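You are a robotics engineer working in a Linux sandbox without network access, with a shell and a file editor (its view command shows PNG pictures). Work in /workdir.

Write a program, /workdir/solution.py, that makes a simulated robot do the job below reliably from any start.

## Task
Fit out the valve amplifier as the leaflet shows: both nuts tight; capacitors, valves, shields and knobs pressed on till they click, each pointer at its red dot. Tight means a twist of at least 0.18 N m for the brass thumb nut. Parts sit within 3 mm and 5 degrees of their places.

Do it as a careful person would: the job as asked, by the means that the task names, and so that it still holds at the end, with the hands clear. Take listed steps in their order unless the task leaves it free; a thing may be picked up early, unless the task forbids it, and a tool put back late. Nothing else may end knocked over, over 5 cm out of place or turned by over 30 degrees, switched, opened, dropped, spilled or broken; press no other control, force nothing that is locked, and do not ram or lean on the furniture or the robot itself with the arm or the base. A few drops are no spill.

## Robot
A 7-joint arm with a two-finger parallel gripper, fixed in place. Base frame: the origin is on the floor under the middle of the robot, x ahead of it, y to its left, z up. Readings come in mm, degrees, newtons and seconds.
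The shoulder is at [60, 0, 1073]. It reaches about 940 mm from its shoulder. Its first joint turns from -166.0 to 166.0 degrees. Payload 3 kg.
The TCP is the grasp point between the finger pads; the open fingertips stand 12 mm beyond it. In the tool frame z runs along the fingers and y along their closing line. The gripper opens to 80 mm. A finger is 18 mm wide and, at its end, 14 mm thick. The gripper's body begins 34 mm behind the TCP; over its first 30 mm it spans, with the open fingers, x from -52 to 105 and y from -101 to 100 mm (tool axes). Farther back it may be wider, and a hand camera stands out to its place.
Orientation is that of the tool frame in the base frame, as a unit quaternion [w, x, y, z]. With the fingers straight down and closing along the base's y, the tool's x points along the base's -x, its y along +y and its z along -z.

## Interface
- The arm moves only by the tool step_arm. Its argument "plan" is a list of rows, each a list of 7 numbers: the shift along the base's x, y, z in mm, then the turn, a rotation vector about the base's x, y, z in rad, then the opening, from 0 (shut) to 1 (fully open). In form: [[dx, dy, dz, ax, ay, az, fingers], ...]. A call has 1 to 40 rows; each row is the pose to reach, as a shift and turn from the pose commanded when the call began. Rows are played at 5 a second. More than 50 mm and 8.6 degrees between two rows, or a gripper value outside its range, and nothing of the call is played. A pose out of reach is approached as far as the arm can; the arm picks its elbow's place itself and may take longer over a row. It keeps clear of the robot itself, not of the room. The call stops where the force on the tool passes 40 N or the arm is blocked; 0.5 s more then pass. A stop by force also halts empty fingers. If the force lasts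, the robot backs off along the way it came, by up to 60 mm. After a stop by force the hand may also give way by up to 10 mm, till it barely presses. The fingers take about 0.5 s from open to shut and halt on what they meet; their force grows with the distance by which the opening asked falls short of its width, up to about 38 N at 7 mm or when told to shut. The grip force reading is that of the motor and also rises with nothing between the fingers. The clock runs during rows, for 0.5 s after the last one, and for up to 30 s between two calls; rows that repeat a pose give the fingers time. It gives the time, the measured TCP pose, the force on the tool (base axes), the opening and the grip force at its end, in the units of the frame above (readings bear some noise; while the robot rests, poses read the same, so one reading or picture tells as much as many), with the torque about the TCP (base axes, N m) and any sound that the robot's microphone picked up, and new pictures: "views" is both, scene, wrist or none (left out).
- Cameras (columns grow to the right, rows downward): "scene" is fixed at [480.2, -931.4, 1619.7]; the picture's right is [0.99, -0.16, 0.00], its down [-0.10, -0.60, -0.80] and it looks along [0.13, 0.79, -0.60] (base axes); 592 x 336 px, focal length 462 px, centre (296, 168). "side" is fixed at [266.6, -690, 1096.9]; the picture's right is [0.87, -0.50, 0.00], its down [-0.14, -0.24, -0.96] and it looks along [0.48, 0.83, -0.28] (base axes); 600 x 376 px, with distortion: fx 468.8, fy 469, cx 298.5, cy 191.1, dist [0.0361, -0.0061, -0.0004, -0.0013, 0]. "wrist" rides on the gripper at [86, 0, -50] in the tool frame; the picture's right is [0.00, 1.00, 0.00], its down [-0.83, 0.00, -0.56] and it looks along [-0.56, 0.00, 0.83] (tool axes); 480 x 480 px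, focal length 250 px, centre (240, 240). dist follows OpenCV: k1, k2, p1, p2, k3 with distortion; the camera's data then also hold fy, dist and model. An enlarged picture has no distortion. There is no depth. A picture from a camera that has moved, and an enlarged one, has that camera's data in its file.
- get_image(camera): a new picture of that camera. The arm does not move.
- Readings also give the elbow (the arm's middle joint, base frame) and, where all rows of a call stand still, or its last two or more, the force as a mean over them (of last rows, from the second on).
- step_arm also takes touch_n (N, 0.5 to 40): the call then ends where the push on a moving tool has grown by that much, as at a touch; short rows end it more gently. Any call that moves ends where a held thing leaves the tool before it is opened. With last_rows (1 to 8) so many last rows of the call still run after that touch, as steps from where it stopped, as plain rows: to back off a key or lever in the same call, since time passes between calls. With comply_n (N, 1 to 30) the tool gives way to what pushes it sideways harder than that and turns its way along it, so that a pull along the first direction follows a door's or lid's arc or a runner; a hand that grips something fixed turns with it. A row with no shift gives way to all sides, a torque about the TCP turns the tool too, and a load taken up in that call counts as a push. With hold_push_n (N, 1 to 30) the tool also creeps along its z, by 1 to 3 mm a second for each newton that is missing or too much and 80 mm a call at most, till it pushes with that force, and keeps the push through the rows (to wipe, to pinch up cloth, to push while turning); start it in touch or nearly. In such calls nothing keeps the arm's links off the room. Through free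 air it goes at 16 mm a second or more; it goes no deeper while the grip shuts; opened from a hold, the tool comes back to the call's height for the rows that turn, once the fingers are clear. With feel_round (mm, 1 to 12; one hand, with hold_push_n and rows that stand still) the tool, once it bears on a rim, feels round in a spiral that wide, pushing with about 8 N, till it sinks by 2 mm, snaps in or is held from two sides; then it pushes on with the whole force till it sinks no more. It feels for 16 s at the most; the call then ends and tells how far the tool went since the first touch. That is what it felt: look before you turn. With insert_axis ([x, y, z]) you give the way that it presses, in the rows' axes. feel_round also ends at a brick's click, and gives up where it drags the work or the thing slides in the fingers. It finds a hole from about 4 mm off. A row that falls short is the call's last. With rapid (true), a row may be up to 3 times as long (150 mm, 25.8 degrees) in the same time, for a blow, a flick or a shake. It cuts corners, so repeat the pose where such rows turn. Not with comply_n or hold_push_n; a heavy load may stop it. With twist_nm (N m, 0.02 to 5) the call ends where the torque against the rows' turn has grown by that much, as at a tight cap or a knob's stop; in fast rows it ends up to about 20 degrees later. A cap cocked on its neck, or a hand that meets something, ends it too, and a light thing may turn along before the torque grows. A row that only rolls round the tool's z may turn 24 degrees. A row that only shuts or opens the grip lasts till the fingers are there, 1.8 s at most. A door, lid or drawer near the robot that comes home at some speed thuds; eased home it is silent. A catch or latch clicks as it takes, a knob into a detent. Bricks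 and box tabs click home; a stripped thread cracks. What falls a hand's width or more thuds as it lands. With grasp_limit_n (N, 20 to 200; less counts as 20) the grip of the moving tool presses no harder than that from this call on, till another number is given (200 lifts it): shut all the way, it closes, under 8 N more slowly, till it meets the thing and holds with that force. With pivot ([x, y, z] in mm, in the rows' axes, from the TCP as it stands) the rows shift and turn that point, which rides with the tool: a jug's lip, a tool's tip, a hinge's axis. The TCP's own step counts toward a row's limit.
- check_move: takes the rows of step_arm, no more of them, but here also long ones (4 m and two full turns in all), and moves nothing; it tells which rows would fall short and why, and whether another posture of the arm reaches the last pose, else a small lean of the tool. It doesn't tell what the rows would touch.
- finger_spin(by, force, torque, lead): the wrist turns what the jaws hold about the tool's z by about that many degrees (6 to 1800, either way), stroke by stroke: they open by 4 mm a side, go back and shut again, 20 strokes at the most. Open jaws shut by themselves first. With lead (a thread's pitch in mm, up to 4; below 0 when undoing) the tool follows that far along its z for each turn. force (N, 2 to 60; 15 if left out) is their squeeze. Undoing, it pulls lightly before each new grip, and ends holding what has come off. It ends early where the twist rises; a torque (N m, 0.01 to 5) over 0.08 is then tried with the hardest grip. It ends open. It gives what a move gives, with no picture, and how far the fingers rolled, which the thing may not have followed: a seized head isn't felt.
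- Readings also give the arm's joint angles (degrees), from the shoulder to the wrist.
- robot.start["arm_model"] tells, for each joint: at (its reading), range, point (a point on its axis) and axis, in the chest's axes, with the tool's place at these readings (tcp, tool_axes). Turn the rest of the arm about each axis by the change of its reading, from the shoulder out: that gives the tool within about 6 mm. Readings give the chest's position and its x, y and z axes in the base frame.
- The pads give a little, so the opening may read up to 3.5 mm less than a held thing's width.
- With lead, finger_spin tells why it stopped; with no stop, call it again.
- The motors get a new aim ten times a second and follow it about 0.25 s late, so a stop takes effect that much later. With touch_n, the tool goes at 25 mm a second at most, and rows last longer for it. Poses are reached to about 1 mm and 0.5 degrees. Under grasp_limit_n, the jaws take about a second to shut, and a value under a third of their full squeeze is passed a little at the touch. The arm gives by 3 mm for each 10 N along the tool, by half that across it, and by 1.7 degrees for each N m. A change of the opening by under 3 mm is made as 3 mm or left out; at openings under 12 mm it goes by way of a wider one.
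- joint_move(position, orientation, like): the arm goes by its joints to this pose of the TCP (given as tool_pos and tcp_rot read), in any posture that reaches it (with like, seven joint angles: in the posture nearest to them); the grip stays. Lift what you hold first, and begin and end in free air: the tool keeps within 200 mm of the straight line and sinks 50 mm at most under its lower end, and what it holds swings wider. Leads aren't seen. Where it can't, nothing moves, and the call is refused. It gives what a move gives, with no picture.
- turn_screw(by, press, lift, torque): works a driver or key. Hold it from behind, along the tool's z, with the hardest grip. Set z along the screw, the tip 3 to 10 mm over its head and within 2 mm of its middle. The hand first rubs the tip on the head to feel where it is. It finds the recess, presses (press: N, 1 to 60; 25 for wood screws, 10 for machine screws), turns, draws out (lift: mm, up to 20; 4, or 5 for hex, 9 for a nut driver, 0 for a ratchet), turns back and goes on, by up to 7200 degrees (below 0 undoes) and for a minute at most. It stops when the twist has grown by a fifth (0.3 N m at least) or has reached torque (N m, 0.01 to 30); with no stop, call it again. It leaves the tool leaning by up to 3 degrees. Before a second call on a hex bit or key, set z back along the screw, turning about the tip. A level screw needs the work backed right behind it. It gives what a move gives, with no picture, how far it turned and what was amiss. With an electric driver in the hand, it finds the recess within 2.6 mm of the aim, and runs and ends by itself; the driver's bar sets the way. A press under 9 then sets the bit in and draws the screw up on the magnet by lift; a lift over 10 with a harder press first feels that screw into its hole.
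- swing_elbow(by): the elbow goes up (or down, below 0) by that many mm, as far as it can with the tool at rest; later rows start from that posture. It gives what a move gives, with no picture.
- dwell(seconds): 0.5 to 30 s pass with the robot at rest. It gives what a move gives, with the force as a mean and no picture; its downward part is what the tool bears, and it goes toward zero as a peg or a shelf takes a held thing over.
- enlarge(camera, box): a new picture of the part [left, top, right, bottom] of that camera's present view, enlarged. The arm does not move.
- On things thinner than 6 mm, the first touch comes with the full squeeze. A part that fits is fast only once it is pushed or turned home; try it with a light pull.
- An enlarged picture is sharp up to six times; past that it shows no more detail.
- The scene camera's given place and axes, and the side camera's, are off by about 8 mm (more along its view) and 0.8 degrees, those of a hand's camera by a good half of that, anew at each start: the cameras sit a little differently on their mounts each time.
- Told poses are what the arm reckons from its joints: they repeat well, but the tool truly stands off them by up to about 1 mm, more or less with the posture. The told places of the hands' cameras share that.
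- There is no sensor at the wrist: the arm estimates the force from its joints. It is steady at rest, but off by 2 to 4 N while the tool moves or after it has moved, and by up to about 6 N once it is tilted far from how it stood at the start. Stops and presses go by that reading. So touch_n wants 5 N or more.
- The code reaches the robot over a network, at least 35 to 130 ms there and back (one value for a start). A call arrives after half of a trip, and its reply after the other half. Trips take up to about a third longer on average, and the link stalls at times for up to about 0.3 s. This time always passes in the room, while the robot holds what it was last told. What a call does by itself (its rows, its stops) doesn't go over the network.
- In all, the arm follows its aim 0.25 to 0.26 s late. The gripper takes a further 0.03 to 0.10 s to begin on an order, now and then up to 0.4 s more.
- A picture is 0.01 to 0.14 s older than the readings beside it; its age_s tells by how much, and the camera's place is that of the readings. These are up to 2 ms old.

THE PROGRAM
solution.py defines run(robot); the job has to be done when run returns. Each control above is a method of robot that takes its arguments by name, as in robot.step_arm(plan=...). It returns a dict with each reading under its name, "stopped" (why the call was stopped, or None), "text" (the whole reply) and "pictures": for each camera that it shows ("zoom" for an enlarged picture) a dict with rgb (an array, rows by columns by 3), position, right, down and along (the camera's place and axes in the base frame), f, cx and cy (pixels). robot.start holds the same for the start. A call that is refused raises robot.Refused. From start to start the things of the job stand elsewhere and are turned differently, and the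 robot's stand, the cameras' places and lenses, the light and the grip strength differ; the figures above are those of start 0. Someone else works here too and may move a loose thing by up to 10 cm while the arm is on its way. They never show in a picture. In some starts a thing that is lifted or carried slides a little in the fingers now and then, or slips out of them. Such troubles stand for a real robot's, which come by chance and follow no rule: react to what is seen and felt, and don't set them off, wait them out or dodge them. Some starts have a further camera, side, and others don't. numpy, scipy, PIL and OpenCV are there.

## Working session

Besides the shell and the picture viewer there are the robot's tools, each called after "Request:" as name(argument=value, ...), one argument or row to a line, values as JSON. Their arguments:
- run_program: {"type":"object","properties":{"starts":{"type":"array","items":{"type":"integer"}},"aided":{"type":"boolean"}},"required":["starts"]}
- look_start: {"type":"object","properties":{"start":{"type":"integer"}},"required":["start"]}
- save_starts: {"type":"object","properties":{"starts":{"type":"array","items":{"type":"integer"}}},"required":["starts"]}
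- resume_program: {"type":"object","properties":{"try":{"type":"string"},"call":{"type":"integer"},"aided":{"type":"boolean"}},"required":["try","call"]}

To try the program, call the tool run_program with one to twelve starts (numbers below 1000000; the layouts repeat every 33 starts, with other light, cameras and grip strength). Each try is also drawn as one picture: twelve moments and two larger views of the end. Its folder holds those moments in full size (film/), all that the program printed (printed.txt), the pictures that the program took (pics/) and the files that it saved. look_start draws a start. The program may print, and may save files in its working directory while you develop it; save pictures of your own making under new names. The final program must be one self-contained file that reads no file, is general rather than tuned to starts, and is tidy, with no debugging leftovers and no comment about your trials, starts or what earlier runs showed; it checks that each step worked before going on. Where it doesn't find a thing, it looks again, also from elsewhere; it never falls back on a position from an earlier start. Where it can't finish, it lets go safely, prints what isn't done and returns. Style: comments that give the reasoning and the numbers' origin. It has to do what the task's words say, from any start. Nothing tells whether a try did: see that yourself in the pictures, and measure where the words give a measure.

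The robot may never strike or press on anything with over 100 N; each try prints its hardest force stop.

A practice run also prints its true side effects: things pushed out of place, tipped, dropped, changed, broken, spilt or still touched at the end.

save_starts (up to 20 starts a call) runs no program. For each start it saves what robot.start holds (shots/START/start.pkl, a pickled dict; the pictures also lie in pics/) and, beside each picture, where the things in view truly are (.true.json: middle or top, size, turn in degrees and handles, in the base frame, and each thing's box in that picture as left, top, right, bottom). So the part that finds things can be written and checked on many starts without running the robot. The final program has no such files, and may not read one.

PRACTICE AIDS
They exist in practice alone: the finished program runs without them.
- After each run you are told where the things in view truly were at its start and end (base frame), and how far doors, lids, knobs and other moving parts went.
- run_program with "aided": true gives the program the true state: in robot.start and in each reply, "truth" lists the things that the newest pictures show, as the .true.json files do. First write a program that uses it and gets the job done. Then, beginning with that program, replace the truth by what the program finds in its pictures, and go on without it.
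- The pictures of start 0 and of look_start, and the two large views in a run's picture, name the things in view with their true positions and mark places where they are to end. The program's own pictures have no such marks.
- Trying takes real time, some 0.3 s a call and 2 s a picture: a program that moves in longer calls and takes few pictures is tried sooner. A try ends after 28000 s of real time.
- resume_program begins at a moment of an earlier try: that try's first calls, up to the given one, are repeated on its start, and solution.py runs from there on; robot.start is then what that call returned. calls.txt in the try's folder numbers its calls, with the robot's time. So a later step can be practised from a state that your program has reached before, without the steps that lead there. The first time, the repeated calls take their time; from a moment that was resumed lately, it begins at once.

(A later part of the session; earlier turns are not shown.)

```bash
cd /workdir; cat src/e_hand.py src/f_arm.py; cat debug.py
```

```text
# ---------------------------------------------------------------------------------------------
# The hand: what room it needs and where it reaches.
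# ---------------------------------------------------------------------------------------------

# Boxes in tool axes (least and most x, y, z), from the data sheet and pictures of the hand.
HAND_BODY = [
    (-19, 19, -101, 101, -44, -34), (-21, 21, -101, 101, -55, -44),
    (-24, 24, -101, 101, -75, -55), (-30, 30, -101, 101, -100, -75),
    (-46, 46, -46, 46, -200, -85),     # wrist
    (-52, -30, -16, 16, -100, -45),    # connector
    (76, 109, -13, 13, -85, -50),      # camera
    (20, 80, -6, 6, -98, -72),         # its bracket
]
# A finger from its tip up: half width, thickness, least and most z.
FINGER = [(9, 15, -6, 12), (10, 21, -15, -6), (11, 27, -34, -15)]
SHOULDER = np.array([60.0, 0.0, 1073.0])


def clearance(points, tcp, axes, gap):
    """The least distance from the hand to the points, counted up to 25 mm."""
    local = (points - tcp) @ axes
    local[:, 1] = abs(local[:, 1])
    least = 25.0
    for box in HAND_BODY + [(-w, w, gap / 2, gap / 2 + t, z0, z1) for w, t, z0, z1 in FINGER]:
        out = np.maximum(np.array(box[0::2]) - local, local - np.array(box[1::2]))
        out = out[out.max(1) < least]
        if len(out):
            least = min(least, (np.linalg.norm(np.maximum(out, 0), axis=1) + np.minimum(out.max(1), 0)).min())
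    return least


def spare_reach(tcp, axes):
    """How much farther the arm could stretch. From the arm's model: the wrist's centre lies 207 mm
    behind the TCP and 88 mm off the tool's axis, and upper arm and forearm make 719 mm; the last
    11 mm of that are left unused, as the arm holds its pose badly when nearly straight."""
    to_wrist = tcp - 207 * axes[:, 2] - SHOULDER
    along = to_wrist @ axes[:, 2]
    across = np.linalg.norm(to_wrist - along * axes[:, 2])
    return 708 - math.hypot(along, across - 88)


def yaws_for(tcp, step=10):
    """The hand's yaws that the last joint allows there. It reads about the TCP's bearing less the
    yaw, and turns from -209 to 119; 20 degrees are spared at each end."""
    return bearing(tcp - SHOULDER) + np.arange(-95, 190, step)


class Trouble(Exception):
    """A step didn't go as meant."""


class Arm:
    """Moves the hand between poses given as TCP, yaw and tilt, and takes its pictures."""

    def __init__(self, robot):
        self.robot = robot
        self.mount_error = np.zeros(6)
        self.offsets = []
        self.note(robot.start)
        self.opening = self.gap

    def note(self, reply):
        """Takes in the readings. The told camera place is steadier than the TCP's reading, which
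        bears a fixed error of a millimetre or so; all places here are in the camera's terms."""
        self.reply = reply
        self.gap = reply["finger_gap"]
        if "wrist" in reply.get("pictures", {}):
            self.picture = reply["pictures"]["wrist"]
            self.view = View(self.picture, self.mount_error, self.gap)
            self.offsets.append(reply["tool_pos"] - self.view.tcp)
        self.tcp = reply["tool_pos"] - np.median(self.offsets or [np.zeros(3)], axis=0)
        w, x, y, z = reply["tcp_rot"]
        self.axes = Rotation.from_quat([x, y, z, w]).as_matrix()
        # The last joint tells which of the yaws 360 degrees apart the hand is at.
        about = bearing(self.tcp - SHOULDER) - reply["joint angles"][6]
        self.yaw = about + wrap(bearing(self.axes[:, 1]) - 90 - about)
        self.lean = Rotation.from_matrix(rot_z(-self.yaw) @ self.axes @ FINGERS_DOWN).as_rotvec(degrees=True)
        self.tilt = self.lean[1]
        return reply

    def step(self, rows, **options):
        plan = [[*map(float, row), float(np.clip(self.opening / 80, 0, 1))] for row in rows]
        return self.note(self.robot.step_arm(plan=plan, **options))

    def stay(self, rows, **options):
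        return self.step(np.zeros((rows, 6)), **options)

    def move(self, *stations, pace=40, rest=1, views=None, **options):
        """Through the stations (TCP, or TCP, yaw and tilt), at up to pace mm and 8 degrees a row.
        Each leg eases in and out, so that the lagging arm doesn't cut the corners."""
        at, yaw, lean = self.tcp, self.yaw, self.lean
        poses = []
        for station in stations:
            to, to_yaw, to_tilt = station if isinstance(station, tuple) else (station, yaw, lean[1])
            to_lean = np.array([0, to_tilt, 0])
            swing = abs(to_yaw - yaw) + np.linalg.norm(to_lean - lean)
            n = max(1, math.ceil(max(np.linalg.norm(to - at) / pace, swing / 8)))
            shares = np.cumsum([0.3, 0.7, *[1] * (n - 2), 0.7, 0.3, 0]) / n if n > 1 else [1, 1]
            poses += [(at + t * (to - at), rot_z(yaw + t * (to_yaw - yaw)) @ turn(lean + t * (to_lean - lean))
                       @ FINGERS_DOWN) for t in shares]
            at, yaw, lean = to, to_yaw, to_lean
        poses += poses[-1:] * rest
        base, base_axes = self.tcp, self.axes
        while poses:
            now, poses = poses[:40], poses[40:]
            if views and not poses:
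                options["views"] = views
            reply = self.step([[*(p - base), *Rotation.from_matrix(axes @ base_axes.T).as_rotvec()]
                               for p, axes in now], **options)
            if reply["stopped"]:
                return reply["stopped"]
            base, base_axes = now[-1]
        return None

    def travel(self, *stations, **options):
        """A move through free air, where any stop is a trouble."""
        stopped = self.move(*stations, **options)
        if stopped:
            raise Trouble(f"the arm was stopped on its way ({stopped})")

    def grip(self, opening):
        self.opening = opening
        self.stay(3)

    def look(self):
        self.view = View(self.robot.get_image(camera="wrist")["pictures"]["wrist"], self.mount_error, self.gap)
        return self.view

    def zoom(self, points):
        """An enlarged picture of the square round these points."""
        told = View({**self.plain_picture(), "rgb": np.zeros((1, 1, 3))}, self.mount_error, self.gap)
        uv = told.project(np.asarray(points))
        half = int(np.clip(np.ptp(uv, axis=0).max() / 2 + 12, 48, 240))
        u, v = np.clip((uv.min(0) + uv.max(0)) / 2, half, 480 - half).astype(int).tolist()
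        reply = self.robot.enlarge(camera="wrist", box=[u - half, v - half, u + half, v + half])
        return View(reply["pictures"]["zoom"], self.mount_error, self.gap)

    def plain_picture(self):
        """The hand camera's data as they stand now."""
        right, down, along = (self.axes @ MOUNT_AXES).T
        return dict(self.picture, position=self.tcp + self.axes @ MOUNT_AT,
                    right=right, down=down, along=along)

    @property
    def push(self):
        return self.reply["wrist_force"][2]

# ---- development only ----
import pickle, traceback
np.set_printoptions(precision=2,suppress=True,linewidth=200)
_L=open('log.txt','w'); _K=[]; _S=dict(n=0,clock=0,truth={})
def _f(a):
    if isinstance(a,(float,np.floating)): return f'{a:.2f}'
    return str(a)
def log(*a): _L.write(f"{_S['n']:4d} {_S['clock']:6.0f} "+' '.join(_f(x) for x in a)+'\n'); _L.flush()
def keep(tag,view=None,**kw):
    if view is not None:
        kw['view']={k:(v.astype(np.uint8) if k=='rgb' else v) for k,v in view.__dict__.items() if k!='maps'}
    _K.append(dict(tag=tag,n=_S['n'],truth=_S.get('last'),**kw))
def spy():
    r=_S['robot'].get_image(camera='scene')
    if r.get('truth'): keep('truth')
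class _Spy:
    def __init__(s,r): s._r=r; s.start=r.start; s.Refused=r.Refused; s._raw=open('raw.txt','w')
    def __getattr__(s,name):
        f=getattr(s._r,name)
        def g(**kw):
            r=f(**kw); _S['n']+=1; _S['clock']=r.get('clock',_S['clock'])
            t=[l for l in r['text'].split('\n') if not l.startswith(('clock','tool_pos','tcp_rot','wrist_force','ft_torque','finger_gap','gripper_force','joint','elbow','chest','truth','mean force'))]
            s._raw.write(f"{_S['n']} {_S['clock']} {name} { {k:v for k,v in kw.items() if k!='plan'} } {r.get('tool_pos')} F{r.get('wrist_force')} T{r.get('ft_torque')} g{r.get('finger_gap')} j{r.get('joint angles')} {t}\n"); s._raw.flush()
            if 'heard' in r['text'] and 'snap' not in r['text']: log('HEARD',t)
            if 'out of reach' in r['text']: log('REACH',t)
            if r.get('truth'): _S['last']=r['truth']
            return r
        return g
_run=run
def run(robot):
    _S['robot']=_Spy(robot)
    try: _run(_S['robot'])
    except Exception: log(traceback.format_exc()); raise
    finally: pickle.dump(_K,open('keep.pkl','wb'))
```

```bash
cd /workdir; cat src/g_job.py
```

```text
# ---------------------------------------------------------------------------------------------
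# The job
# ---------------------------------------------------------------------------------------------

# The rack's frame: origin in its middle. Holder rings, and the middle of its near rim.
RACK_RINGS = [([(34, y) for y in (-72, 0, 72)], 14.3), ([(-34, y) for y in (-72, 0, 72)], 10.9)]
RACK_RIM = -141.0


def rack_drawing(eye):
    return marks_drawing([(places, [(r, 0, 1, 1), (r, 5, 1, None)]) for places, r in RACK_RINGS], eye)


@dataclass
class Hold:
    """A part in the fingers: its foot in tool axes, the hand's tilt at which it stands upright,
    and the hand's yaw at which a knob's pointer lies along the base's x."""
    kind: Kind
    foot: np.ndarray
    tilt: float
    zero_yaw: float
    gap: float
    home: np.ndarray


class Job:
    def __init__(self, robot):
        self.robot = robot
        self.arm = Arm(robot)
        self.deck = None
        self.white = None
        self.loose = []
        self.fitted = []
        self.hold = None
        self.rack = None
        self.rack_home = None

    # ----- what stands where -----

    def on_deck(self, place, z=0.0):
        return self.deck[:3] + rot_z(self.deck[3]) @ [*place, z]

    @property
    def floor(self):
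        return self.deck[2] - DECK_HEIGHT + TRAY_FLOOR

    def standing(self, but=None):
        fitted = [Part(kind, self.on_deck(place, kind.seat)) for kind, place in self.fitted]
        return [part for part in self.loose + fitted if part is not but]

    def posts(self, but=None):
        return [part.post for part in self.standing(but)]

    def obstacles(self, near, but=None):
        points = np.concatenate([chassis_surface() @ rot_z(self.deck[3]).T + self.deck[:3]]
                                + [part.surface() for part in self.standing(but)])
        return points[(np.hypot(*(points - near)[:, :2].T) < 150) & (points[:, 2] > near[2] - 30)]

    def safe_height(self):
        """The TCP's height at which the fingers and what they hold pass 15 mm over everything."""
        top = max([self.deck[2] + 57] + [post[3] for post in self.posts()])
        return top + 15 + max(16, self.hold.kind.grip if self.hold else 0)

    def go_over(self, tcp, yaw, tilt, **options):
        """Up, across and down to the TCP."""
        arm = self.arm
        z = max(self.safe_height(), min(arm.tcp[2], tcp[2]))
        stations = [(np.r_[tcp[:2], max(z, tcp[2])], yaw, tilt)]
        if arm.tcp[2] < z - 3:
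            stations.insert(0, np.r_[arm.tcp[:2], z])
        if tcp[2] < z - 1:
            stations.append(tcp)
        arm.travel(*stations, **options)

    # ----- looking -----

    def view_of(self, point, yaw, tilt, distance):
        """A picture with the point in the middle of the camera's gaze, or as near to that as the
        arm reaches."""
        axes = hand_axes(yaw, tilt)
        tcp = point - axes @ (distance * GAZE + MOUNT_AT)
        while spare_reach(tcp, axes) < 10:
            tcp = tcp + 0.01 * (SHOULDER - tcp) * [1, 1, 0]
        if self.deck is None:
            self.arm.travel((tcp, yaw, tilt), rest=2, views="wrist")
        else:
            self.go_over(tcp, yaw, tilt, rest=2, views="wrist")
        return self.arm.view

    def find_chassis(self):
        """Looks down on the bench from high up, at one place after another."""
        heights = range(700, 900, 15) if self.deck is None else [self.deck[2]]
        for x, y in ((660, 100), (620, -200), (620, 380), (480, 100), (760, 100)):
            view = self.view_of(np.array([x, y, SHOULDER[2] - 280]), 0, 0, 430)
            deck, share = find_deck(view, heights)
            if share > 0.55:
                self.deck = deck
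                return
        raise Trouble("the chassis is not to be seen")

    def calibrate(self):
        """The camera sits some mm off its told place. Views of the deck with the hand turned
        and tilted in several ways tell that error, since the deck stays where it is."""
        for _ in range(3):
            self.find_chassis()
            views = [self.view_of(self.deck[:3], yaw, tilt, distance) for yaw, tilt, distance in
                     ((0, 0, 240), (-70, 20, 250), (0, -20, 230), (90, 20, 250), (165, 0, 240), (165, 20, 210))]
            error, deck, share = solve_mount(views, [find_deck(view, [self.deck[2]])[0] for view in views])
            log('calibrated', error, deck, share)
            if share > 0.8:
                self.arm.mount_error, self.deck = error, deck
                self.white = deck_colour(views, deck)
                return
        raise Trouble("the views of the chassis don't agree")

    def track_deck(self, view):
        """Brings the chassis' place up to date. Returns how far it has moved."""
        posts = self.posts() + self.held_post()
        deck, share = align([view], deck_drawing, level_pose, self.deck, (4, 2, 1, 1), posts, [3, 3, 0.5, 1])
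        log('deck', deck - self.deck, share)
        if share < 0.55:
            deck, share = find_deck(view, [self.deck[2]], self.held_post())
            log('deck searched', deck - self.deck, share)
            if share < 0.5:
                before = self.deck
                self.find_chassis()
                return max(5.0, np.linalg.norm(self.deck[:2] - before[:2]))
        moved = np.linalg.norm(deck[:2] - self.deck[:2]) + 2.5 * abs(deck[3] - self.deck[3])
        self.deck = deck
        return moved

    def held_post(self):
        if not self.hold:
            return []
        return [Part(self.hold.kind, self.arm.tcp + self.arm.axes @ self.hold.foot).post]

    def missing(self, kind):
        have = [p.kind for p in self.loose] + [k for k, _ in self.fitted] + [self.hold and self.hold.kind]
        return len(kind.places) - sum(k is kind for k in have)

    def survey(self, middle, yaws):
        """Two pictures of the bench round the middle; what is known to be there is checked,
        and what is missing is sought."""
        middle = np.r_[middle[:2], self.floor]
        views = [self.view_of(middle, yaw, 0, 360) for yaw in yaws]
        for part in list(self.loose):
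            shown = [v for v in views if v.shows(part.foot + np.outer([0, part.kind.height], UP)).all()]
            if len(shown) == len(views) and self.score(views, part) < 0.3:
                self.loose.remove(part)
        # The small valve is the least distinct, so it is sought among what the others leave.
        for kind in sorted(KINDS, key=lambda kind: kind is SMALL_VALVE):
            if self.missing(kind) > 0:
                for score, foot in search_parts(views, self.white, kind, middle, 230, self.posts()):
                    taken = any(np.hypot(*(foot - p.foot)[:2]) < p.kind.radius + kind.radius - 5
                                for p in self.standing())
                    if score > 0.38 and not taken and self.missing(kind) > 0:
                        self.loose.append(Part(kind, foot))
                        log('found', kind.name, foot, score)

    def score(self, views, part):
        posts = self.posts(part)
        foot, share = align(views, part.kind.drawing, level_pose, part.foot, (3, 1.5, 1), posts, [3, 3, 0.5])
        return share * tint_match(views, self.white, part.kind, foot[None], posts)[0]

    def find_parts(self, kinds):
        """Looks beside the chassis, then wider, till all parts of these kinds are found."""
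        spots = [((-10, 320), (90, 0)), ((-10, -320), (0, -80)), ((0, 0), (-40, 60)),
                 ((-10, 460), (10, 100)), ((-10, -460), (-90, -10)), ((-10, 300), (160, -40)), ((-10, -300), (50, 140))]
        for place, yaws in spots:
            if all(self.missing(kind) <= 0 for kind in kinds):
                return
            self.survey(self.on_deck(place), yaws)

    # ----- choosing the grasp -----

    def best_yaw(self, points, tcp, tilt, gap, yaws=None):
        """Of the hand's yaws at this tilt, the best as (merit, room, yaw): room counts up to 12 mm,
        and a yaw near the last joint's middle a little."""
        best = (-99.0, -99.0, 0.0)
        for yaw in yaws_for(tcp) if yaws is None else yaws:
            axes = hand_axes(yaw, tilt)
            if spare_reach(tcp, axes) > 0:
                room = clearance(points, tcp, axes, gap)
                best = max(best, (min(room, 12) - abs(yaw - bearing(tcp - SHOULDER)) / 60, room, yaw))
        return best

    def seat_obstacles(self, kind, place):
        """What the hand has to keep clear of at the seat: all but what lies under the part."""
        seat = self.on_deck(place, kind.seat)
        points = self.obstacles(seat + kind.grip * UP)
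        return points[(np.hypot(*(points - seat)[:, :2].T) > kind.radius + 1) & (points[:, 2] > seat[2] + 1)]

    def plan(self, part, place, pointer=None):
        """The hand's yaw and tilt for taking the part, and the least room that the hand then has
        there or at the seat. The hand stays upright where it can."""
        kind = part.kind
        here, there = part.foot + kind.grip * UP, self.on_deck(place, kind.seat + kind.grip)
        around_here, around_there = self.obstacles(here, part), self.seat_obstacles(kind, place)
        best = (-999.0, -99.0, 0.0, 0.0)
        for tilt in (0, -5, 5, -10, 10, -15, 15, -20, 20, -25, 25) if kind.grip > 15 else (0,):
            if best[0] > 12 - 0.3 * abs(tilt):
                break
            merit, room, yaw = self.best_yaw(around_there, there, tilt, 2 * kind.radius + 8)
            # A knob has to be taken with the hand at the right angle to its pointer.
            yaws = None if pointer is None else [yaw + wrap(pointer - self.deck[3])]
            merit_here, room_here, yaw = self.best_yaw(around_here, here, tilt, 2 * kind.radius + 14, yaws)
            best = max(best, (min(merit, merit_here) - 0.3 * abs(tilt), min(room, room_here), yaw, tilt))
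        return best[1:]

    # ----- the rack -----

    def rack_guess(self):
        """The rack's pose from the valves that stand in its rings."""
        big = [p.foot for p in self.loose if p.kind in (POWER_VALVE, RECTIFIER)]
        small = [p.foot for p in self.loose if p.kind is SMALL_VALVE]
        rings = np.array([(*place, 0) for places, _ in RACK_RINGS for place in places])
        best = (0, None)
        for a in big:
            for b in small:
                if abs(np.linalg.norm(a - b) - 68) < 4:
                    yaw = bearing(a - b)
                    for y in (-72, 0, 72):
                        middle = (a + b) / 2 - rot_z(yaw) @ [0, y, 0]
                        spots = rings @ rot_z(yaw).T + middle
                        hits = sum(np.linalg.norm(spots - foot, axis=1).min() < 8 for foot in big + small)
                        if hits > best[0]:
                            best = (hits, np.r_[middle, yaw])
        return best[1]

    def measure_rack(self):
        """Brings the rack's place up to date, and with it that of the parts in it."""
        before = self.rack
        views = [self.view_of(self.rack[:3], self.rack[3] + yaw, 0, 270) for yaw in (0, 90)]
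        posts = [post for post in self.posts() if post[4] > 0]
        self.rack, share = align(views, lambda eye: rack_drawing(eye), level_pose, self.rack, (6, 3, 1.5, 1),
                                 [(x, y, z0 + 8, z1, r - 2) for x, y, z0, z1, r in posts], [5, 5, 1, 2])
        log('rack', self.rack, share)
        if share < 0.4:
            raise Trouble("the rack is not where it was")

    def slide_rack(self, distance):
        """Pinches the rack's near rim and slides it by so much along its own x."""
        arm = self.arm
        axes = rot_z(self.rack[3])
        options = []
        for y in (36, -36):
            # Midway between two shields; the fingertips end 2.5 mm over the rack's floor.
            tcp = np.r_[(self.rack[:3] + axes @ [RACK_RIM, y, 0])[:2], self.floor + 14.5]
            options.append((clearance(self.obstacles(tcp), tcp, hand_axes(self.rack[3] + 90), 22) + y / 100, tcp))
        room, tcp = max(options, key=lambda option: option[0])
        log('pinch', room, tcp)
        if room < 0.5:
            raise Trouble("there is no room to take hold of the rack")
        arm.opening = 22
        self.go_over(tcp + 30 * UP, self.rack[3] + 90, 0, rest=2)
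        arm.travel((tcp + 22 * UP, self.rack[3] + 90, 0), rest=2)
        if arm.move((tcp, self.rack[3] + 90, 0), pace=5, touch_n=6):
            raise Trouble("the hand met something over the rack's rim")
        arm.grip(0)
        log('pinched', arm.gap)
        start = arm.tcp
        if 2 < arm.gap < 12:
            arm.move(start + axes @ [distance, 0, 0], pace=5, touch_n=20)
        shift = (arm.tcp - start) * [1, 1, 0]
        arm.grip(20)
        arm.travel(arm.tcp + 30 * UP, pace=8)
        for part in self.loose:
            if (abs((part.foot - self.rack[:3]) @ axes) < [145, 115, 20]).all():
                part.foot = part.foot + shift
        self.rack[:3] += shift

    def draw_within_reach(self, part, place):
        """The rack's far corner may lie beyond a hand that leans by 20 degrees; then the rack is
        drawn nearer, as far as needed and no farther than the bench can carry it."""
        self.rack = self.rack_guess()
        if self.rack is None:
            return
        tcp, away = part.foot + part.kind.grip * UP, rot_z(self.rack[3])[:, 0]
        for distance in range(0, 80, 5):
            if spare_reach(tcp - distance * away, hand_axes(self.rack[3] + 20, -20)) > 2:
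                break
        if distance:
            self.measure_rack()
            if self.rack_home is None:
                self.rack_home = self.rack.copy()
            self.slide_rack(-max(distance, 20))

    # ----- taking -----

    def pointer(self, view, foot):
        """The bearing of the white line on a knob's top."""
        angles = np.arange(0, 360, 1.0)
        ray = np.c_[np.cos(np.radians(angles)), np.sin(np.radians(angles)), 0 * angles]
        points = foot + KNOB.height * UP + ray[:, None] * np.linspace(5, 9.5, 10)[:, None]
        # The knob is red, so the line stands out best in green and blue.
        light = view.sample(view.project(points))[..., 1:].mean((1, 2))
        off = wrap(angles - angles[ndimage.gaussian_filter1d(light, 6, mode="wrap").argmax()])
        weight = np.clip(light - (light.max() + light[(abs(off) > 25) & (abs(off) < 45)].mean()) / 2, 0, None)
        weight *= abs(off) < 25
        return wrap(angles[abs(off).argmin()] + weight @ off / weight.sum())

    def close_look(self, part):
        """The part's exact place from an enlarged picture; None if it isn't there."""
        kind = part.kind
        reach = kind.radius + 10
        view = self.arm.zoom([part.foot + [x, y, z] for x in (-reach, reach) for y in (-reach, reach)
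                              for z in (0, kind.height)])
        posts = self.posts(part)
        foot = sweep([view], kind.drawing, part.foot, 8, posts)
        foot, share = align([view], kind.drawing, level_pose, foot, (2, 1, 0.6), posts, [3, 3, 0.05])
        keep('close', kind=kind.name, view=view, foot=foot)
        tint = tint_match([view], self.white, kind, foot[None], posts)[0]
        log('close', kind.name, foot, foot - part.foot, share, tint)
        if share * tint < 0.25:
            return None
        part.foot = foot
        return view

    def choose(self, kind):
        if not any(part.kind is kind for part in self.loose):
            self.find_parts([kind])
        parts = [part for part in self.loose if part.kind is kind]
        if not parts:
            raise Trouble(f"no {kind.name} is to be seen")
        return min(parts, key=lambda part: np.linalg.norm(part.foot - SHOULDER))

    def take(self, kind, place):
        arm = self.arm
        part = self.choose(kind)
        room, yaw, tilt = self.plan(part, place)
        if room < 6 or abs(tilt) > 20:
            self.draw_within_reach(part, place)
            room, yaw, tilt = self.plan(part, place)
        log('plan', kind.name, room, yaw, tilt)
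        if room < 0:
            raise Trouble(f"there is no room to take the {kind.name}")
        arm.opening = min(80, 2 * kind.radius + 14)
        over = (kind.height + 30) * UP
        self.go_over(part.foot + over, yaw, tilt if kind is not KNOB else 0, rest=2)
        spy()
        view = self.close_look(part)
        if view is None:
            self.loose.remove(part)
            self.survey(part.foot, (0, 90) if part.foot[1] > self.deck[1] else (0, -80))
            raise Trouble(f"the {kind.name} is not where it was")
        pointer = 0.0
        if kind is KNOB:
            pointer = self.pointer(view, part.foot)
            room, yaw, tilt = self.plan(part, place, pointer)
            log('pointer', pointer, room, yaw, tilt)
            arm.travel((part.foot + over, yaw, tilt))
        tcp = part.foot + kind.grip * UP
        arm.travel((part.foot + (kind.height + 20) * UP, yaw, tilt), rest=2)
        stopped = arm.move((tcp, yaw, tilt), pace=5, rest=2, touch_n=7)
        log('down', arm.tcp - tcp, arm.yaw - yaw, arm.lean, stopped)
        if arm.tcp[2] > tcp[2] + 2.5:
            raise Trouble(f"the hand met something over the {kind.name}")
        foot = (part.foot - arm.tcp) @ arm.axes * [1, 0, 1]
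        arm.grip(0)
        log('gripped', arm.gap, arm.reply['gripper_force'], arm.reply['wrist_force'])
        self.loose.remove(part)
        if not -5 < arm.gap - 2 * kind.radius < 2:
            arm.grip(min(80, max(arm.gap, 2 * kind.radius) + 14))
            raise Trouble(f"the fingers shut to {arm.gap} mm, not on a {kind.name}")
        self.hold = Hold(kind, foot, arm.tilt, arm.yaw - pointer, arm.gap, part.foot)
        self.check_hold()
        arm.travel(arm.tcp + 12 * UP, pace=6, rest=0)
        log('lifted', arm.gap)

    def held_pose(self, x):
        """Where the held part is if it has slid by x[:2] across and along the hand and turned by
        x[2] about the closing line."""
        arm, hold = self.arm, self.hold
        upright = hand_axes(0, hold.tilt).T
        axes = self.in_view.tool_axes @ turn([0, x[2], 0])
        return axes @ upright, self.in_view.tcp + self.in_view.tool_axes @ [x[0], 0, x[1]] + axes @ hold.foot

    def check_hold(self):
        arm, hold = self.arm, self.hold
        kind = hold.kind
        foot = arm.tcp + arm.axes @ hold.foot
        reach = kind.radius + 4
        self.in_view = arm.zoom([foot + [x, y, z] for x in (-reach, reach) for y in (-reach, reach)
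                                 for z in (-6, kind.height + 4)])
        shape = kind.shape[2:] if kind in (POWER_VALVE, RECTIFIER, SMALL_VALVE) else kind.shape
        x, share = align([self.in_view], lambda eye: outline(shape, eye, 1.0), self.held_pose, np.zeros(3),
                         (3, 1.5, 0.8, 0.5), spread=[3, 3, 4])
        log('held', kind.name, x, share, arm.gap)
        keep('held', kind=kind.name, view=self.in_view, foot=hold.foot, tilt=hold.tilt, x=x)

    # ----- fitting -----

    def seat_pose(self, place, height, yaw):
        """The hand's pose that has the held part upright with its foot so high over the deck."""
        hold = self.hold
        return self.on_deck(place, height) - hand_axes(yaw, hold.tilt) @ hold.foot, yaw, hold.tilt

    def foot_height(self):
        return (self.arm.tcp + self.arm.axes @ self.hold.foot)[2] - self.deck[2]

    def bring(self, place):
        """Carries the held part to just over its fitting. Returns the hand's yaw."""
        arm, hold = self.arm, self.hold
        kind = hold.kind
        for _ in range(4):
            there = self.on_deck(place, kind.seat + kind.grip)
            yaws = [hold.zero_yaw + self.deck[3]] if kind is KNOB else None
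            _, room, yaw = self.best_yaw(self.seat_obstacles(kind, place), there, hold.tilt, hold.gap + 8, yaws)
            log('bring', room, yaw)
            tcp, _, _ = self.seat_pose(place, kind.entry + 12, yaw)
            self.go_over(np.r_[tcp[:2], self.safe_height()], yaw, hold.tilt, pace=30, rest=2, views="wrist")
            spy()
            if arm.gap < hold.gap - 4:
                raise Trouble(f"the {kind.name} has slipped out")
            if self.track_deck(arm.view) < 4:
                self.check_hold()
                return hold.zero_yaw + self.deck[3] if kind is KNOB else yaw
        raise Trouble("the chassis doesn't keep its place")

    def heard_click(self):
        return bool(re.search(r"heard:.*(snap|click)", self.arm.reply["text"]))

    def lower(self, place, yaw):
        """Lowers the held part onto its fitting till it bears."""
        arm, kind = self.arm, self.hold.kind
        arm.travel(self.seat_pose(place, kind.entry + 12, yaw), pace=20, rest=1)
        arm.travel(self.seat_pose(place, kind.entry + 4, yaw), pace=5, rest=2)
        log('over', arm.tcp - self.seat_pose(place, kind.entry + 4, yaw)[0], arm.yaw - yaw, arm.lean, arm.reply['wrist_force'])
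        stopped = arm.move(self.seat_pose(place, kind.seat - 3, yaw), pace=4, touch_n=7)
        log('lowered', self.foot_height(), arm.reply['wrist_force'], bool(stopped), self.heard_click())

    def press(self):
        """Pushes the held part home. Push fits take up to 25 N, and the force reading may be 4 N off."""
        arm = self.arm
        clicked = self.heard_click()
        for options in (dict(hold_push_n=20), dict(hold_push_n=30), dict(hold_push_n=30, feel_round=3)):
            if clicked:
                break
            arm.stay(8, insert_axis=[0, 0, -1], **options)
            clicked = self.heard_click()
            log('pressed', options, self.foot_height(), arm.reply['wrist_force'], clicked, arm.reply['stopped'])
        return clicked

    def let_go(self):
        """Eases the push off (the arm gives 0.3 mm a newton), opens and rises."""
        arm = self.arm
        if arm.push > 8:
            arm.step([[0, 0, 0.3 * (arm.push - 5), 0, 0, 0]] * 2)
        log('eased', self.foot_height(), arm.reply['wrist_force'])
        arm.grip(min(80, 2 * self.hold.kind.radius + 10))
        kind, self.hold = self.hold.kind, None
        arm.travel(arm.tcp + (kind.height - kind.grip + 22) * UP, pace=12, rest=0)

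    def tighten(self, place):
        """Runs the nut down its thread (1 mm pitch) till the twist rises."""
        for force in (20, *[40] * 7):
            reply = self.arm.note(self.robot.finger_spin(by=1080, force=force, torque=0.25, lead=1.0))
            log('spun', self.foot_height(), self.arm.yaw, reply['stopped'], reply['text'].split('\n')[-3:])
            if ("rose to the torque" in reply["text"] or self.foot_height() < NUT.seat - 1) and self.nut_holds(place):
                return True
        return False

    def rib_angle(self, foot):
        """Where the nut's 24 ribs stand, as an angle of which one turn is the step from rib to rib."""
        view = self.arm.zoom([foot + [x, y, z] for x in (-15, 15) for y in (-15, 15) for z in (0, 15)])
        foot, _ = align([view], NUT.drawing, level_pose, foot, (3, 1.5, 0.8, 0.5), spread=[2, 2, 2])
        a = np.radians(bearing(view.eye - foot) + np.arange(-45, 45, 0.25))
        z = np.linspace(6.5, 13.5, 15)[:, None]
        flank = foot + np.dstack([13.9 * np.cos(a) + 0 * z, 13.9 * np.sin(a) + 0 * z, z + 0 * a])
        light = np.log(view.sample(view.project(flank)).mean((0, 2)) + 5)
        grooves = ndimage.grey_closing(light, 11) - light
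        keep('rib', view=view, foot=foot, yaw=self.arm.yaw)
        phase = grooves @ np.exp(24j * a) / grooves.sum()
        log('rib', self.arm.yaw, foot[2] - self.deck[2], np.degrees(np.angle(phase)), abs(phase), self.arm.gap)
        return np.degrees(np.angle(phase))

    def nut_holds(self, place):
        arm = self.arm
        seat = self.on_deck(place, NUT.seat)
        tcp = np.r_[seat[:2], seat[2] + NUT.grip - 0.5]
        yaw = bearing(tcp - SHOULDER) + 50
        arm.opening = 40
        arm.travel((tcp, yaw, 0), rest=2)
        arm.grip(0)
        arm.travel((tcp, yaw - 90, 0))
        angles = [self.rib_angle(seat)]
        for k in (1, 2):
            arm.travel((tcp, yaw - 90 - 6 * k, 0))
            angles.append(self.rib_angle(seat))
        arm.grip(40)
        return True

    def check_seat(self, kind, place):
        """How far over its seat the part is seen to be, or None if it isn't seen there."""
        seat = self.on_deck(place, kind.seat)
        part = Part(kind, seat)
        reach = kind.radius + 6
        view = self.arm.zoom([seat + [x, y, z] for x in (-reach, reach) for y in (-reach, reach)
                              for z in (0, kind.height + 6)])
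        shape = kind.shape[2:] if kind in (POWER_VALVE, RECTIFIER, SMALL_VALVE) else kind.shape
        posts = [p.post for p in self.standing() if np.hypot(*(p.foot - seat)[:2]) > 5]
        foot, share = align([view], lambda eye: outline(shape, eye, 1.0), level_pose, seat, (4, 2, 1, 0.6), posts, [0.3, 0.3, 4])
        log('seat', kind.name, foot - seat, share, wrap(self.pointer(view, foot) - self.deck[3]) if kind is KNOB else '')
        keep('seat', kind=kind.name, view=view, foot=seat)

    def fit(self, kind, place):
        self.take(kind, place)
        yaw = self.bring(place)
        self.lower(place, yaw)
        if kind in (TRANSFORMER, DISC, NUT):
            if self.foot_height() > kind.entry - 3:
                self.arm.stay(8, insert_axis=[0, 0, -1], hold_push_n=10, feel_round=3)
                log('felt', self.foot_height(), self.arm.reply['stopped'])
                self.arm.move(self.arm.tcp - (self.foot_height() - kind.seat + 3) * UP, pace=4, touch_n=7)
                log('lowered', self.foot_height())
            done = self.tighten(place) if kind is NUT else self.foot_height() < kind.seat + 2
        else:
            done = self.press()
        self.let_go()
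        self.check_seat(kind, place)
        self.fitted.append((kind, place))
        log('DONE' if done else 'FAILED', kind.name, place)

    def do(self):
        self.calibrate()
        self.find_parts(KINDS)
        for kind in KINDS:
            for place in kind.places:
                for attempt in range(4):
                    try:
                        self.fit(kind, place)
                        break
                    except Trouble as trouble:
                        print(trouble)
                        log('TROUBLE', trouble)
                        keep('trouble', view=self.arm.look())
                        spy()
                        if self.hold:
                            if self.arm.gap > 5:
                                return
                            self.hold = None
                            self.arm.grip(60)
                            self.survey(self.arm.tcp, (0, 70))
                else:
                    return
            if kind is SHIELD and self.rack_home is not None:
                self.measure_rack()
                self.slide_rack(np.linalg.norm(self.rack_home[:2] - self.rack[:2]))
        self.view_of(self.deck[:3], 0, 0, 330)


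def run(robot):
    Job(robot).do()
```

```bash
cd /workdir; cat t16.py; cat t14.py; cat kv.py; cat dev.py; cat sumlog.py; cat mont.py; cat ed.py; ls runs | tail -12
```

```text
exec(open('/workdir/kv.py').read()); exec(open('tmp/shapes.py').read())
import multiprocessing as mp
cv2.setNumThreads(1)
KN2=dict(zip('transformer disc nut capacitor power rectifier small shield knob'.split(),KINDS))
def one(s):
    V,deck,parts=load(s); ch=make_chassis(deck); white=deck_colour(V[1:7],ch); out=f'{s} '
    for W,side in((V[7:9],320),(V[9:11],-320)):
        pose,sh=find_tray(W,white,ch.at((-10,side),-47),[ch]); tray=make_tray(pose)
        if side>0:
            c=np.mean([p for k,p in parts if k in('small','power','rectifier')],axis=0); out+='tray %s %.2f\n   '%((pose[:2]-c-[.8,-1.5]).round(1),sh)
        G=grid(pose[:3],190,2.5); known=[]
        for name,kind in sorted(KN2.items(),key=lambda kv:kv[1] is SMALL_VALVE):
            T=[p for k,p in parts if k==name and (p[1]>deck[1])==(side>0)]
            w=np.where(tray.covers(G,-kind.radius),1,0.0)
            for p in known: w[p.contains(G+3*UP,kind.radius-6)]=0
            O=[ch]+known
            R=best_first((sh*ti,p) for p,sh,ti in (fit_part(W,white,c,O,(3,1.5,1),(5,1,.01)) for c in standing_candidates(W,white,kind,UP,G,w,O)))
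            U=[]
            for sc,p in R:
                if all(apart(p.foot,q.foot)>10 for _,q in U): U.append((sc,p))
            tr=[sc for sc,p in U if T and min(np.linalg.norm(p.foot[:2]-t) for t in T)<8]; fa=[sc for sc,p in U if not(T and min(np.linalg.norm(p.foot[:2]-t) for t in T)<8)]
            if T: out+='%s %s%.2f/%.2f '%(name[:4],'' if len(tr)==len(T) else 'MISS ',min(tr or[0]),max(fa or[0]))
            elif fa and max(fa)>.3: out+='(%s %.2f) '%(name[:4],max(fa))
            known+=[p for sc,p in U if T and min(np.linalg.norm(p.foot[:2]-t) for t in T)<8]
    return out
if __name__=='__main__':
    with mp.Pool(2) as P: print('\n'.join(P.map(one,STARTS)))
exec(open('/workdir/t13.py').read().split("if __name__=='__main__':\n  for run,jobs")[0])
def truthpart(e,V,white,ch):
    kind=TN[e['name']]; c=np.array(e['centre'])+[.8,-1.5,-.4]
    if e['tilt']<3: return Part(kind,c-kind.height/2*UP)
for run,jobs in (('022_start10',[(0,(-10,320)),(4,(-60,0))]),('021_start5',[(0,(-10,320))])):
    K,A,ch,white,ground=setup(run); N=[k for k in K if k['tag']=='near']
    for i,place in jobs:
        V=[k['view'] for k in A[i:i+3]]; G=ground(grid(ch.at(place),180,2.5)); T=[e for e in A[i]['truth'] if e['name'] in TN]
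        known=[p for p in (truthpart(e,V,white,ch) for e in T) if p]
        fallen=[e for e in T if e['tilt']>3 and abs(np.array(e['centre'])-ch.at(place))[:2].max()<170]
        for kind in [CAPACITOR,POWER_VALVE,RECTIFIER,SHIELD,SMALL_VALVE]:
            E=[e for e in fallen if TN[e['name']] is kind]
            if not E: continue
            W=np.ones(G.shape[:2])
            for p in known: W[p.contains(G+kind.radius*UP,3)]=0
            O=[ch]+known
            C=standing_candidates(V,white,kind,UP,G,W,O)+lying_candidates(V,white,kind,G,W,O)
            R=sorted([fit_part(V,white,c,O,(4,2,1),(4,4,10)) for c in C],key=lambda r:-r[1]*r[2]); out=[]
            for p,sh,ti in R:
                if all(np.linalg.norm(p.middle-q.middle)>15 for q,_,_ in out): out.append((p,sh,ti))
            print(kind.name,len(E))
            for p,sh,ti in out[:4]:
                e=min(E,key=lambda e:np.linalg.norm(p.middle-e['centre'])); d=np.linalg.norm(p.middle-e['centre']); s='   %.2f*%.2f L%.0f d%.0f'%(sh,ti,p.lean,d)
                if d<30:
                    t0=time.time(); Z=[n['view'] for n in N if n['thing']['centre']==e['centre']]
                    a,q=refine(Z,white,p,O); b,r=refine(Z,white,q.reversed(),O)
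                    if b>a: a,b,q=b,a,r; s+=' flipped'
                    s+='  -> %.2f (rev %.2f) L%.1f/%d h%.0f d%s %.0fs'%(a,b,q.lean,e['tilt'],bearing(q.axis),q.middle-e['centre'],time.time()-t0); known.append(q)
                print(s)
exec(open('/workdir/dev.py').read())
def loadk(run):
    K=pickle.load(open(f'/workdir/runs/{run}/keep.pkl','rb'))
    for k in K:
        if 'view' in k:
            v=View.__new__(View); v.__dict__.update(k['view']); v.maps={}; v.rgb=v.rgb.astype(np.float32); k['view']=v
    return K
def lab(img,t):
    img=np.ascontiguousarray(img.astype(np.uint8)); cv2.putText(img,t,(3,14),0,0.45,(255,0,255),1); return img
KN={k.name:k for k in KINDS}
def kpose(k):
    v=k['view']
    if k['tag']=='held':
        return v.tool_axes@hand_axes(0,k['tilt']).T, v.tcp+v.tool_axes@k['foot']
    return np.eye(3),k['foot']
import re as _re
def nums(s): return [float(x) for x in _re.findall(r'-?\d+\.?\d*',s)]
def calib(run):
    for l in open(f'/workdir/runs/{run}/log.txt'):
        if 'calibrated' in l:
            n=nums(l[l.index('calibrated'):]); return np.array(n[:6]),np.array(n[6:10])
def pic(run,f,err,gap=80):
    j=json.load(open(f[:-4]+'.json')); j['rgb']=np.array(Image.open(f).convert('RGB')); return View(j,err,gap)
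def wrist(run):
    err,deck=calib(run); return [pic(run,f,err) for f in sorted(glob.glob(f'/workdir/runs/{run}/pics/*_wrist.png'))],deck
import glob,pickle,json,sys,time
from PIL import Image
for f in sorted(glob.glob('/workdir/src/[a-e]_*.py')): exec(compile(open(f).read(),f,'exec'))
np.set_printoptions(precision=2,suppress=True,linewidth=200)
Z6=np.zeros(6)
def draw(v,drawing,axes,origin,posts=(),S=2,img=None,col=(255,0,255)):
    if img is None: img=cv2.resize(v.rgb.astype(np.uint8),None,fx=S,fy=S,interpolation=cv2.INTER_CUBIC)
    P,T,s=drawing((v.eye-origin)@axes); W=P@axes.T+origin
    for u in v.project(W[v.shows(W,posts)]):
        cv2.circle(img,tuple(np.round((u+.5)*S-.5).astype(int)),0,col,-1)
    return img
def tile(ims,cols,name='tmp/m.png'):
    h=max(i.shape[0] for i in ims);w=max(i.shape[1] for i in ims)
    M=np.zeros((h*((len(ims)+cols-1)//cols),w*min(cols,len(ims)),3),np.uint8)
    for k,i in enumerate(ims): M[h*(k//cols):h*(k//cols)+i.shape[0],w*(k%cols):w*(k%cols)+i.shape[1]]=i
    Image.fromarray(M).save('/workdir/'+name)
import sys,re
for run in sys.argv[1:]:
    print('==',run); cur=[]
    for l in open(f'runs/{run}/log.txt'):
        w=l.split(); 
        if len(w)<3: continue
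        t=w[2]; r=' '.join(w[3:])
        num=lambda s:[float(x) for x in re.findall(r'-?\d+\.?\d*',s)]
        if t=='plan': cur=[w[0],r.split()[0][:5],'t%s'%w[-1],'r%s'%w[-3][:4]]
        elif t=='held': cur.append('h(%.1f %.1f %.1f|%.2f)'%tuple(num(r)[:4]))
        elif t=='lowered': cur.append('L%.1f'%num(r)[0])
        elif t=='pressed': cur.append('P%.1f%s'%(num(r[r.index('}'):])[0],'*' if 'True' in r else ''))
        elif t=='seat': cur.append('s'+str(num(r)).replace(',',''))
        elif t in('DONE','FAILED','TROUBLE'): print(' '.join(cur),t[:4]); cur=[]
import sys
from PIL import Image, ImageDraw
def mont(files,out,cols=3,scale=1,label=True):
    ims=[Image.open(f).convert('RGB') for f in files]
    ims=[i.resize((int(i.width*scale),int(i.height*scale)),Image.LANCZOS) for i in ims]
    w=max(i.width for i in ims);h=max(i.height for i in ims)
    W=Image.new('RGB',(w*min(cols,len(ims)),h*((len(ims)+cols-1)//cols)))
    for k,i in enumerate(ims):
        if label: ImageDraw.Draw(i).text((2,2),files[k].split('/')[-1][:-4],fill=(255,0,255))
        W.paste(i,(w*(k%cols),h*(k//cols)))
    W.save(out)
if __name__=='__main__':
    mont(sys.argv[3:],'/workdir/tmp/m.png',int(sys.argv[1]),float(sys.argv[2]))
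def sub(f,a,b,c=1):
    f='/workdir/src/'+f; s=open(f).read(); assert a in s,(f,a); open(f,'w').write(s.replace(a,b,c))
014_start0
015_start0
016_start0
017_start1
017_start10
017_start2
017_start5
018_start2
019_start2
020_start2
021_start5
022_start10
```

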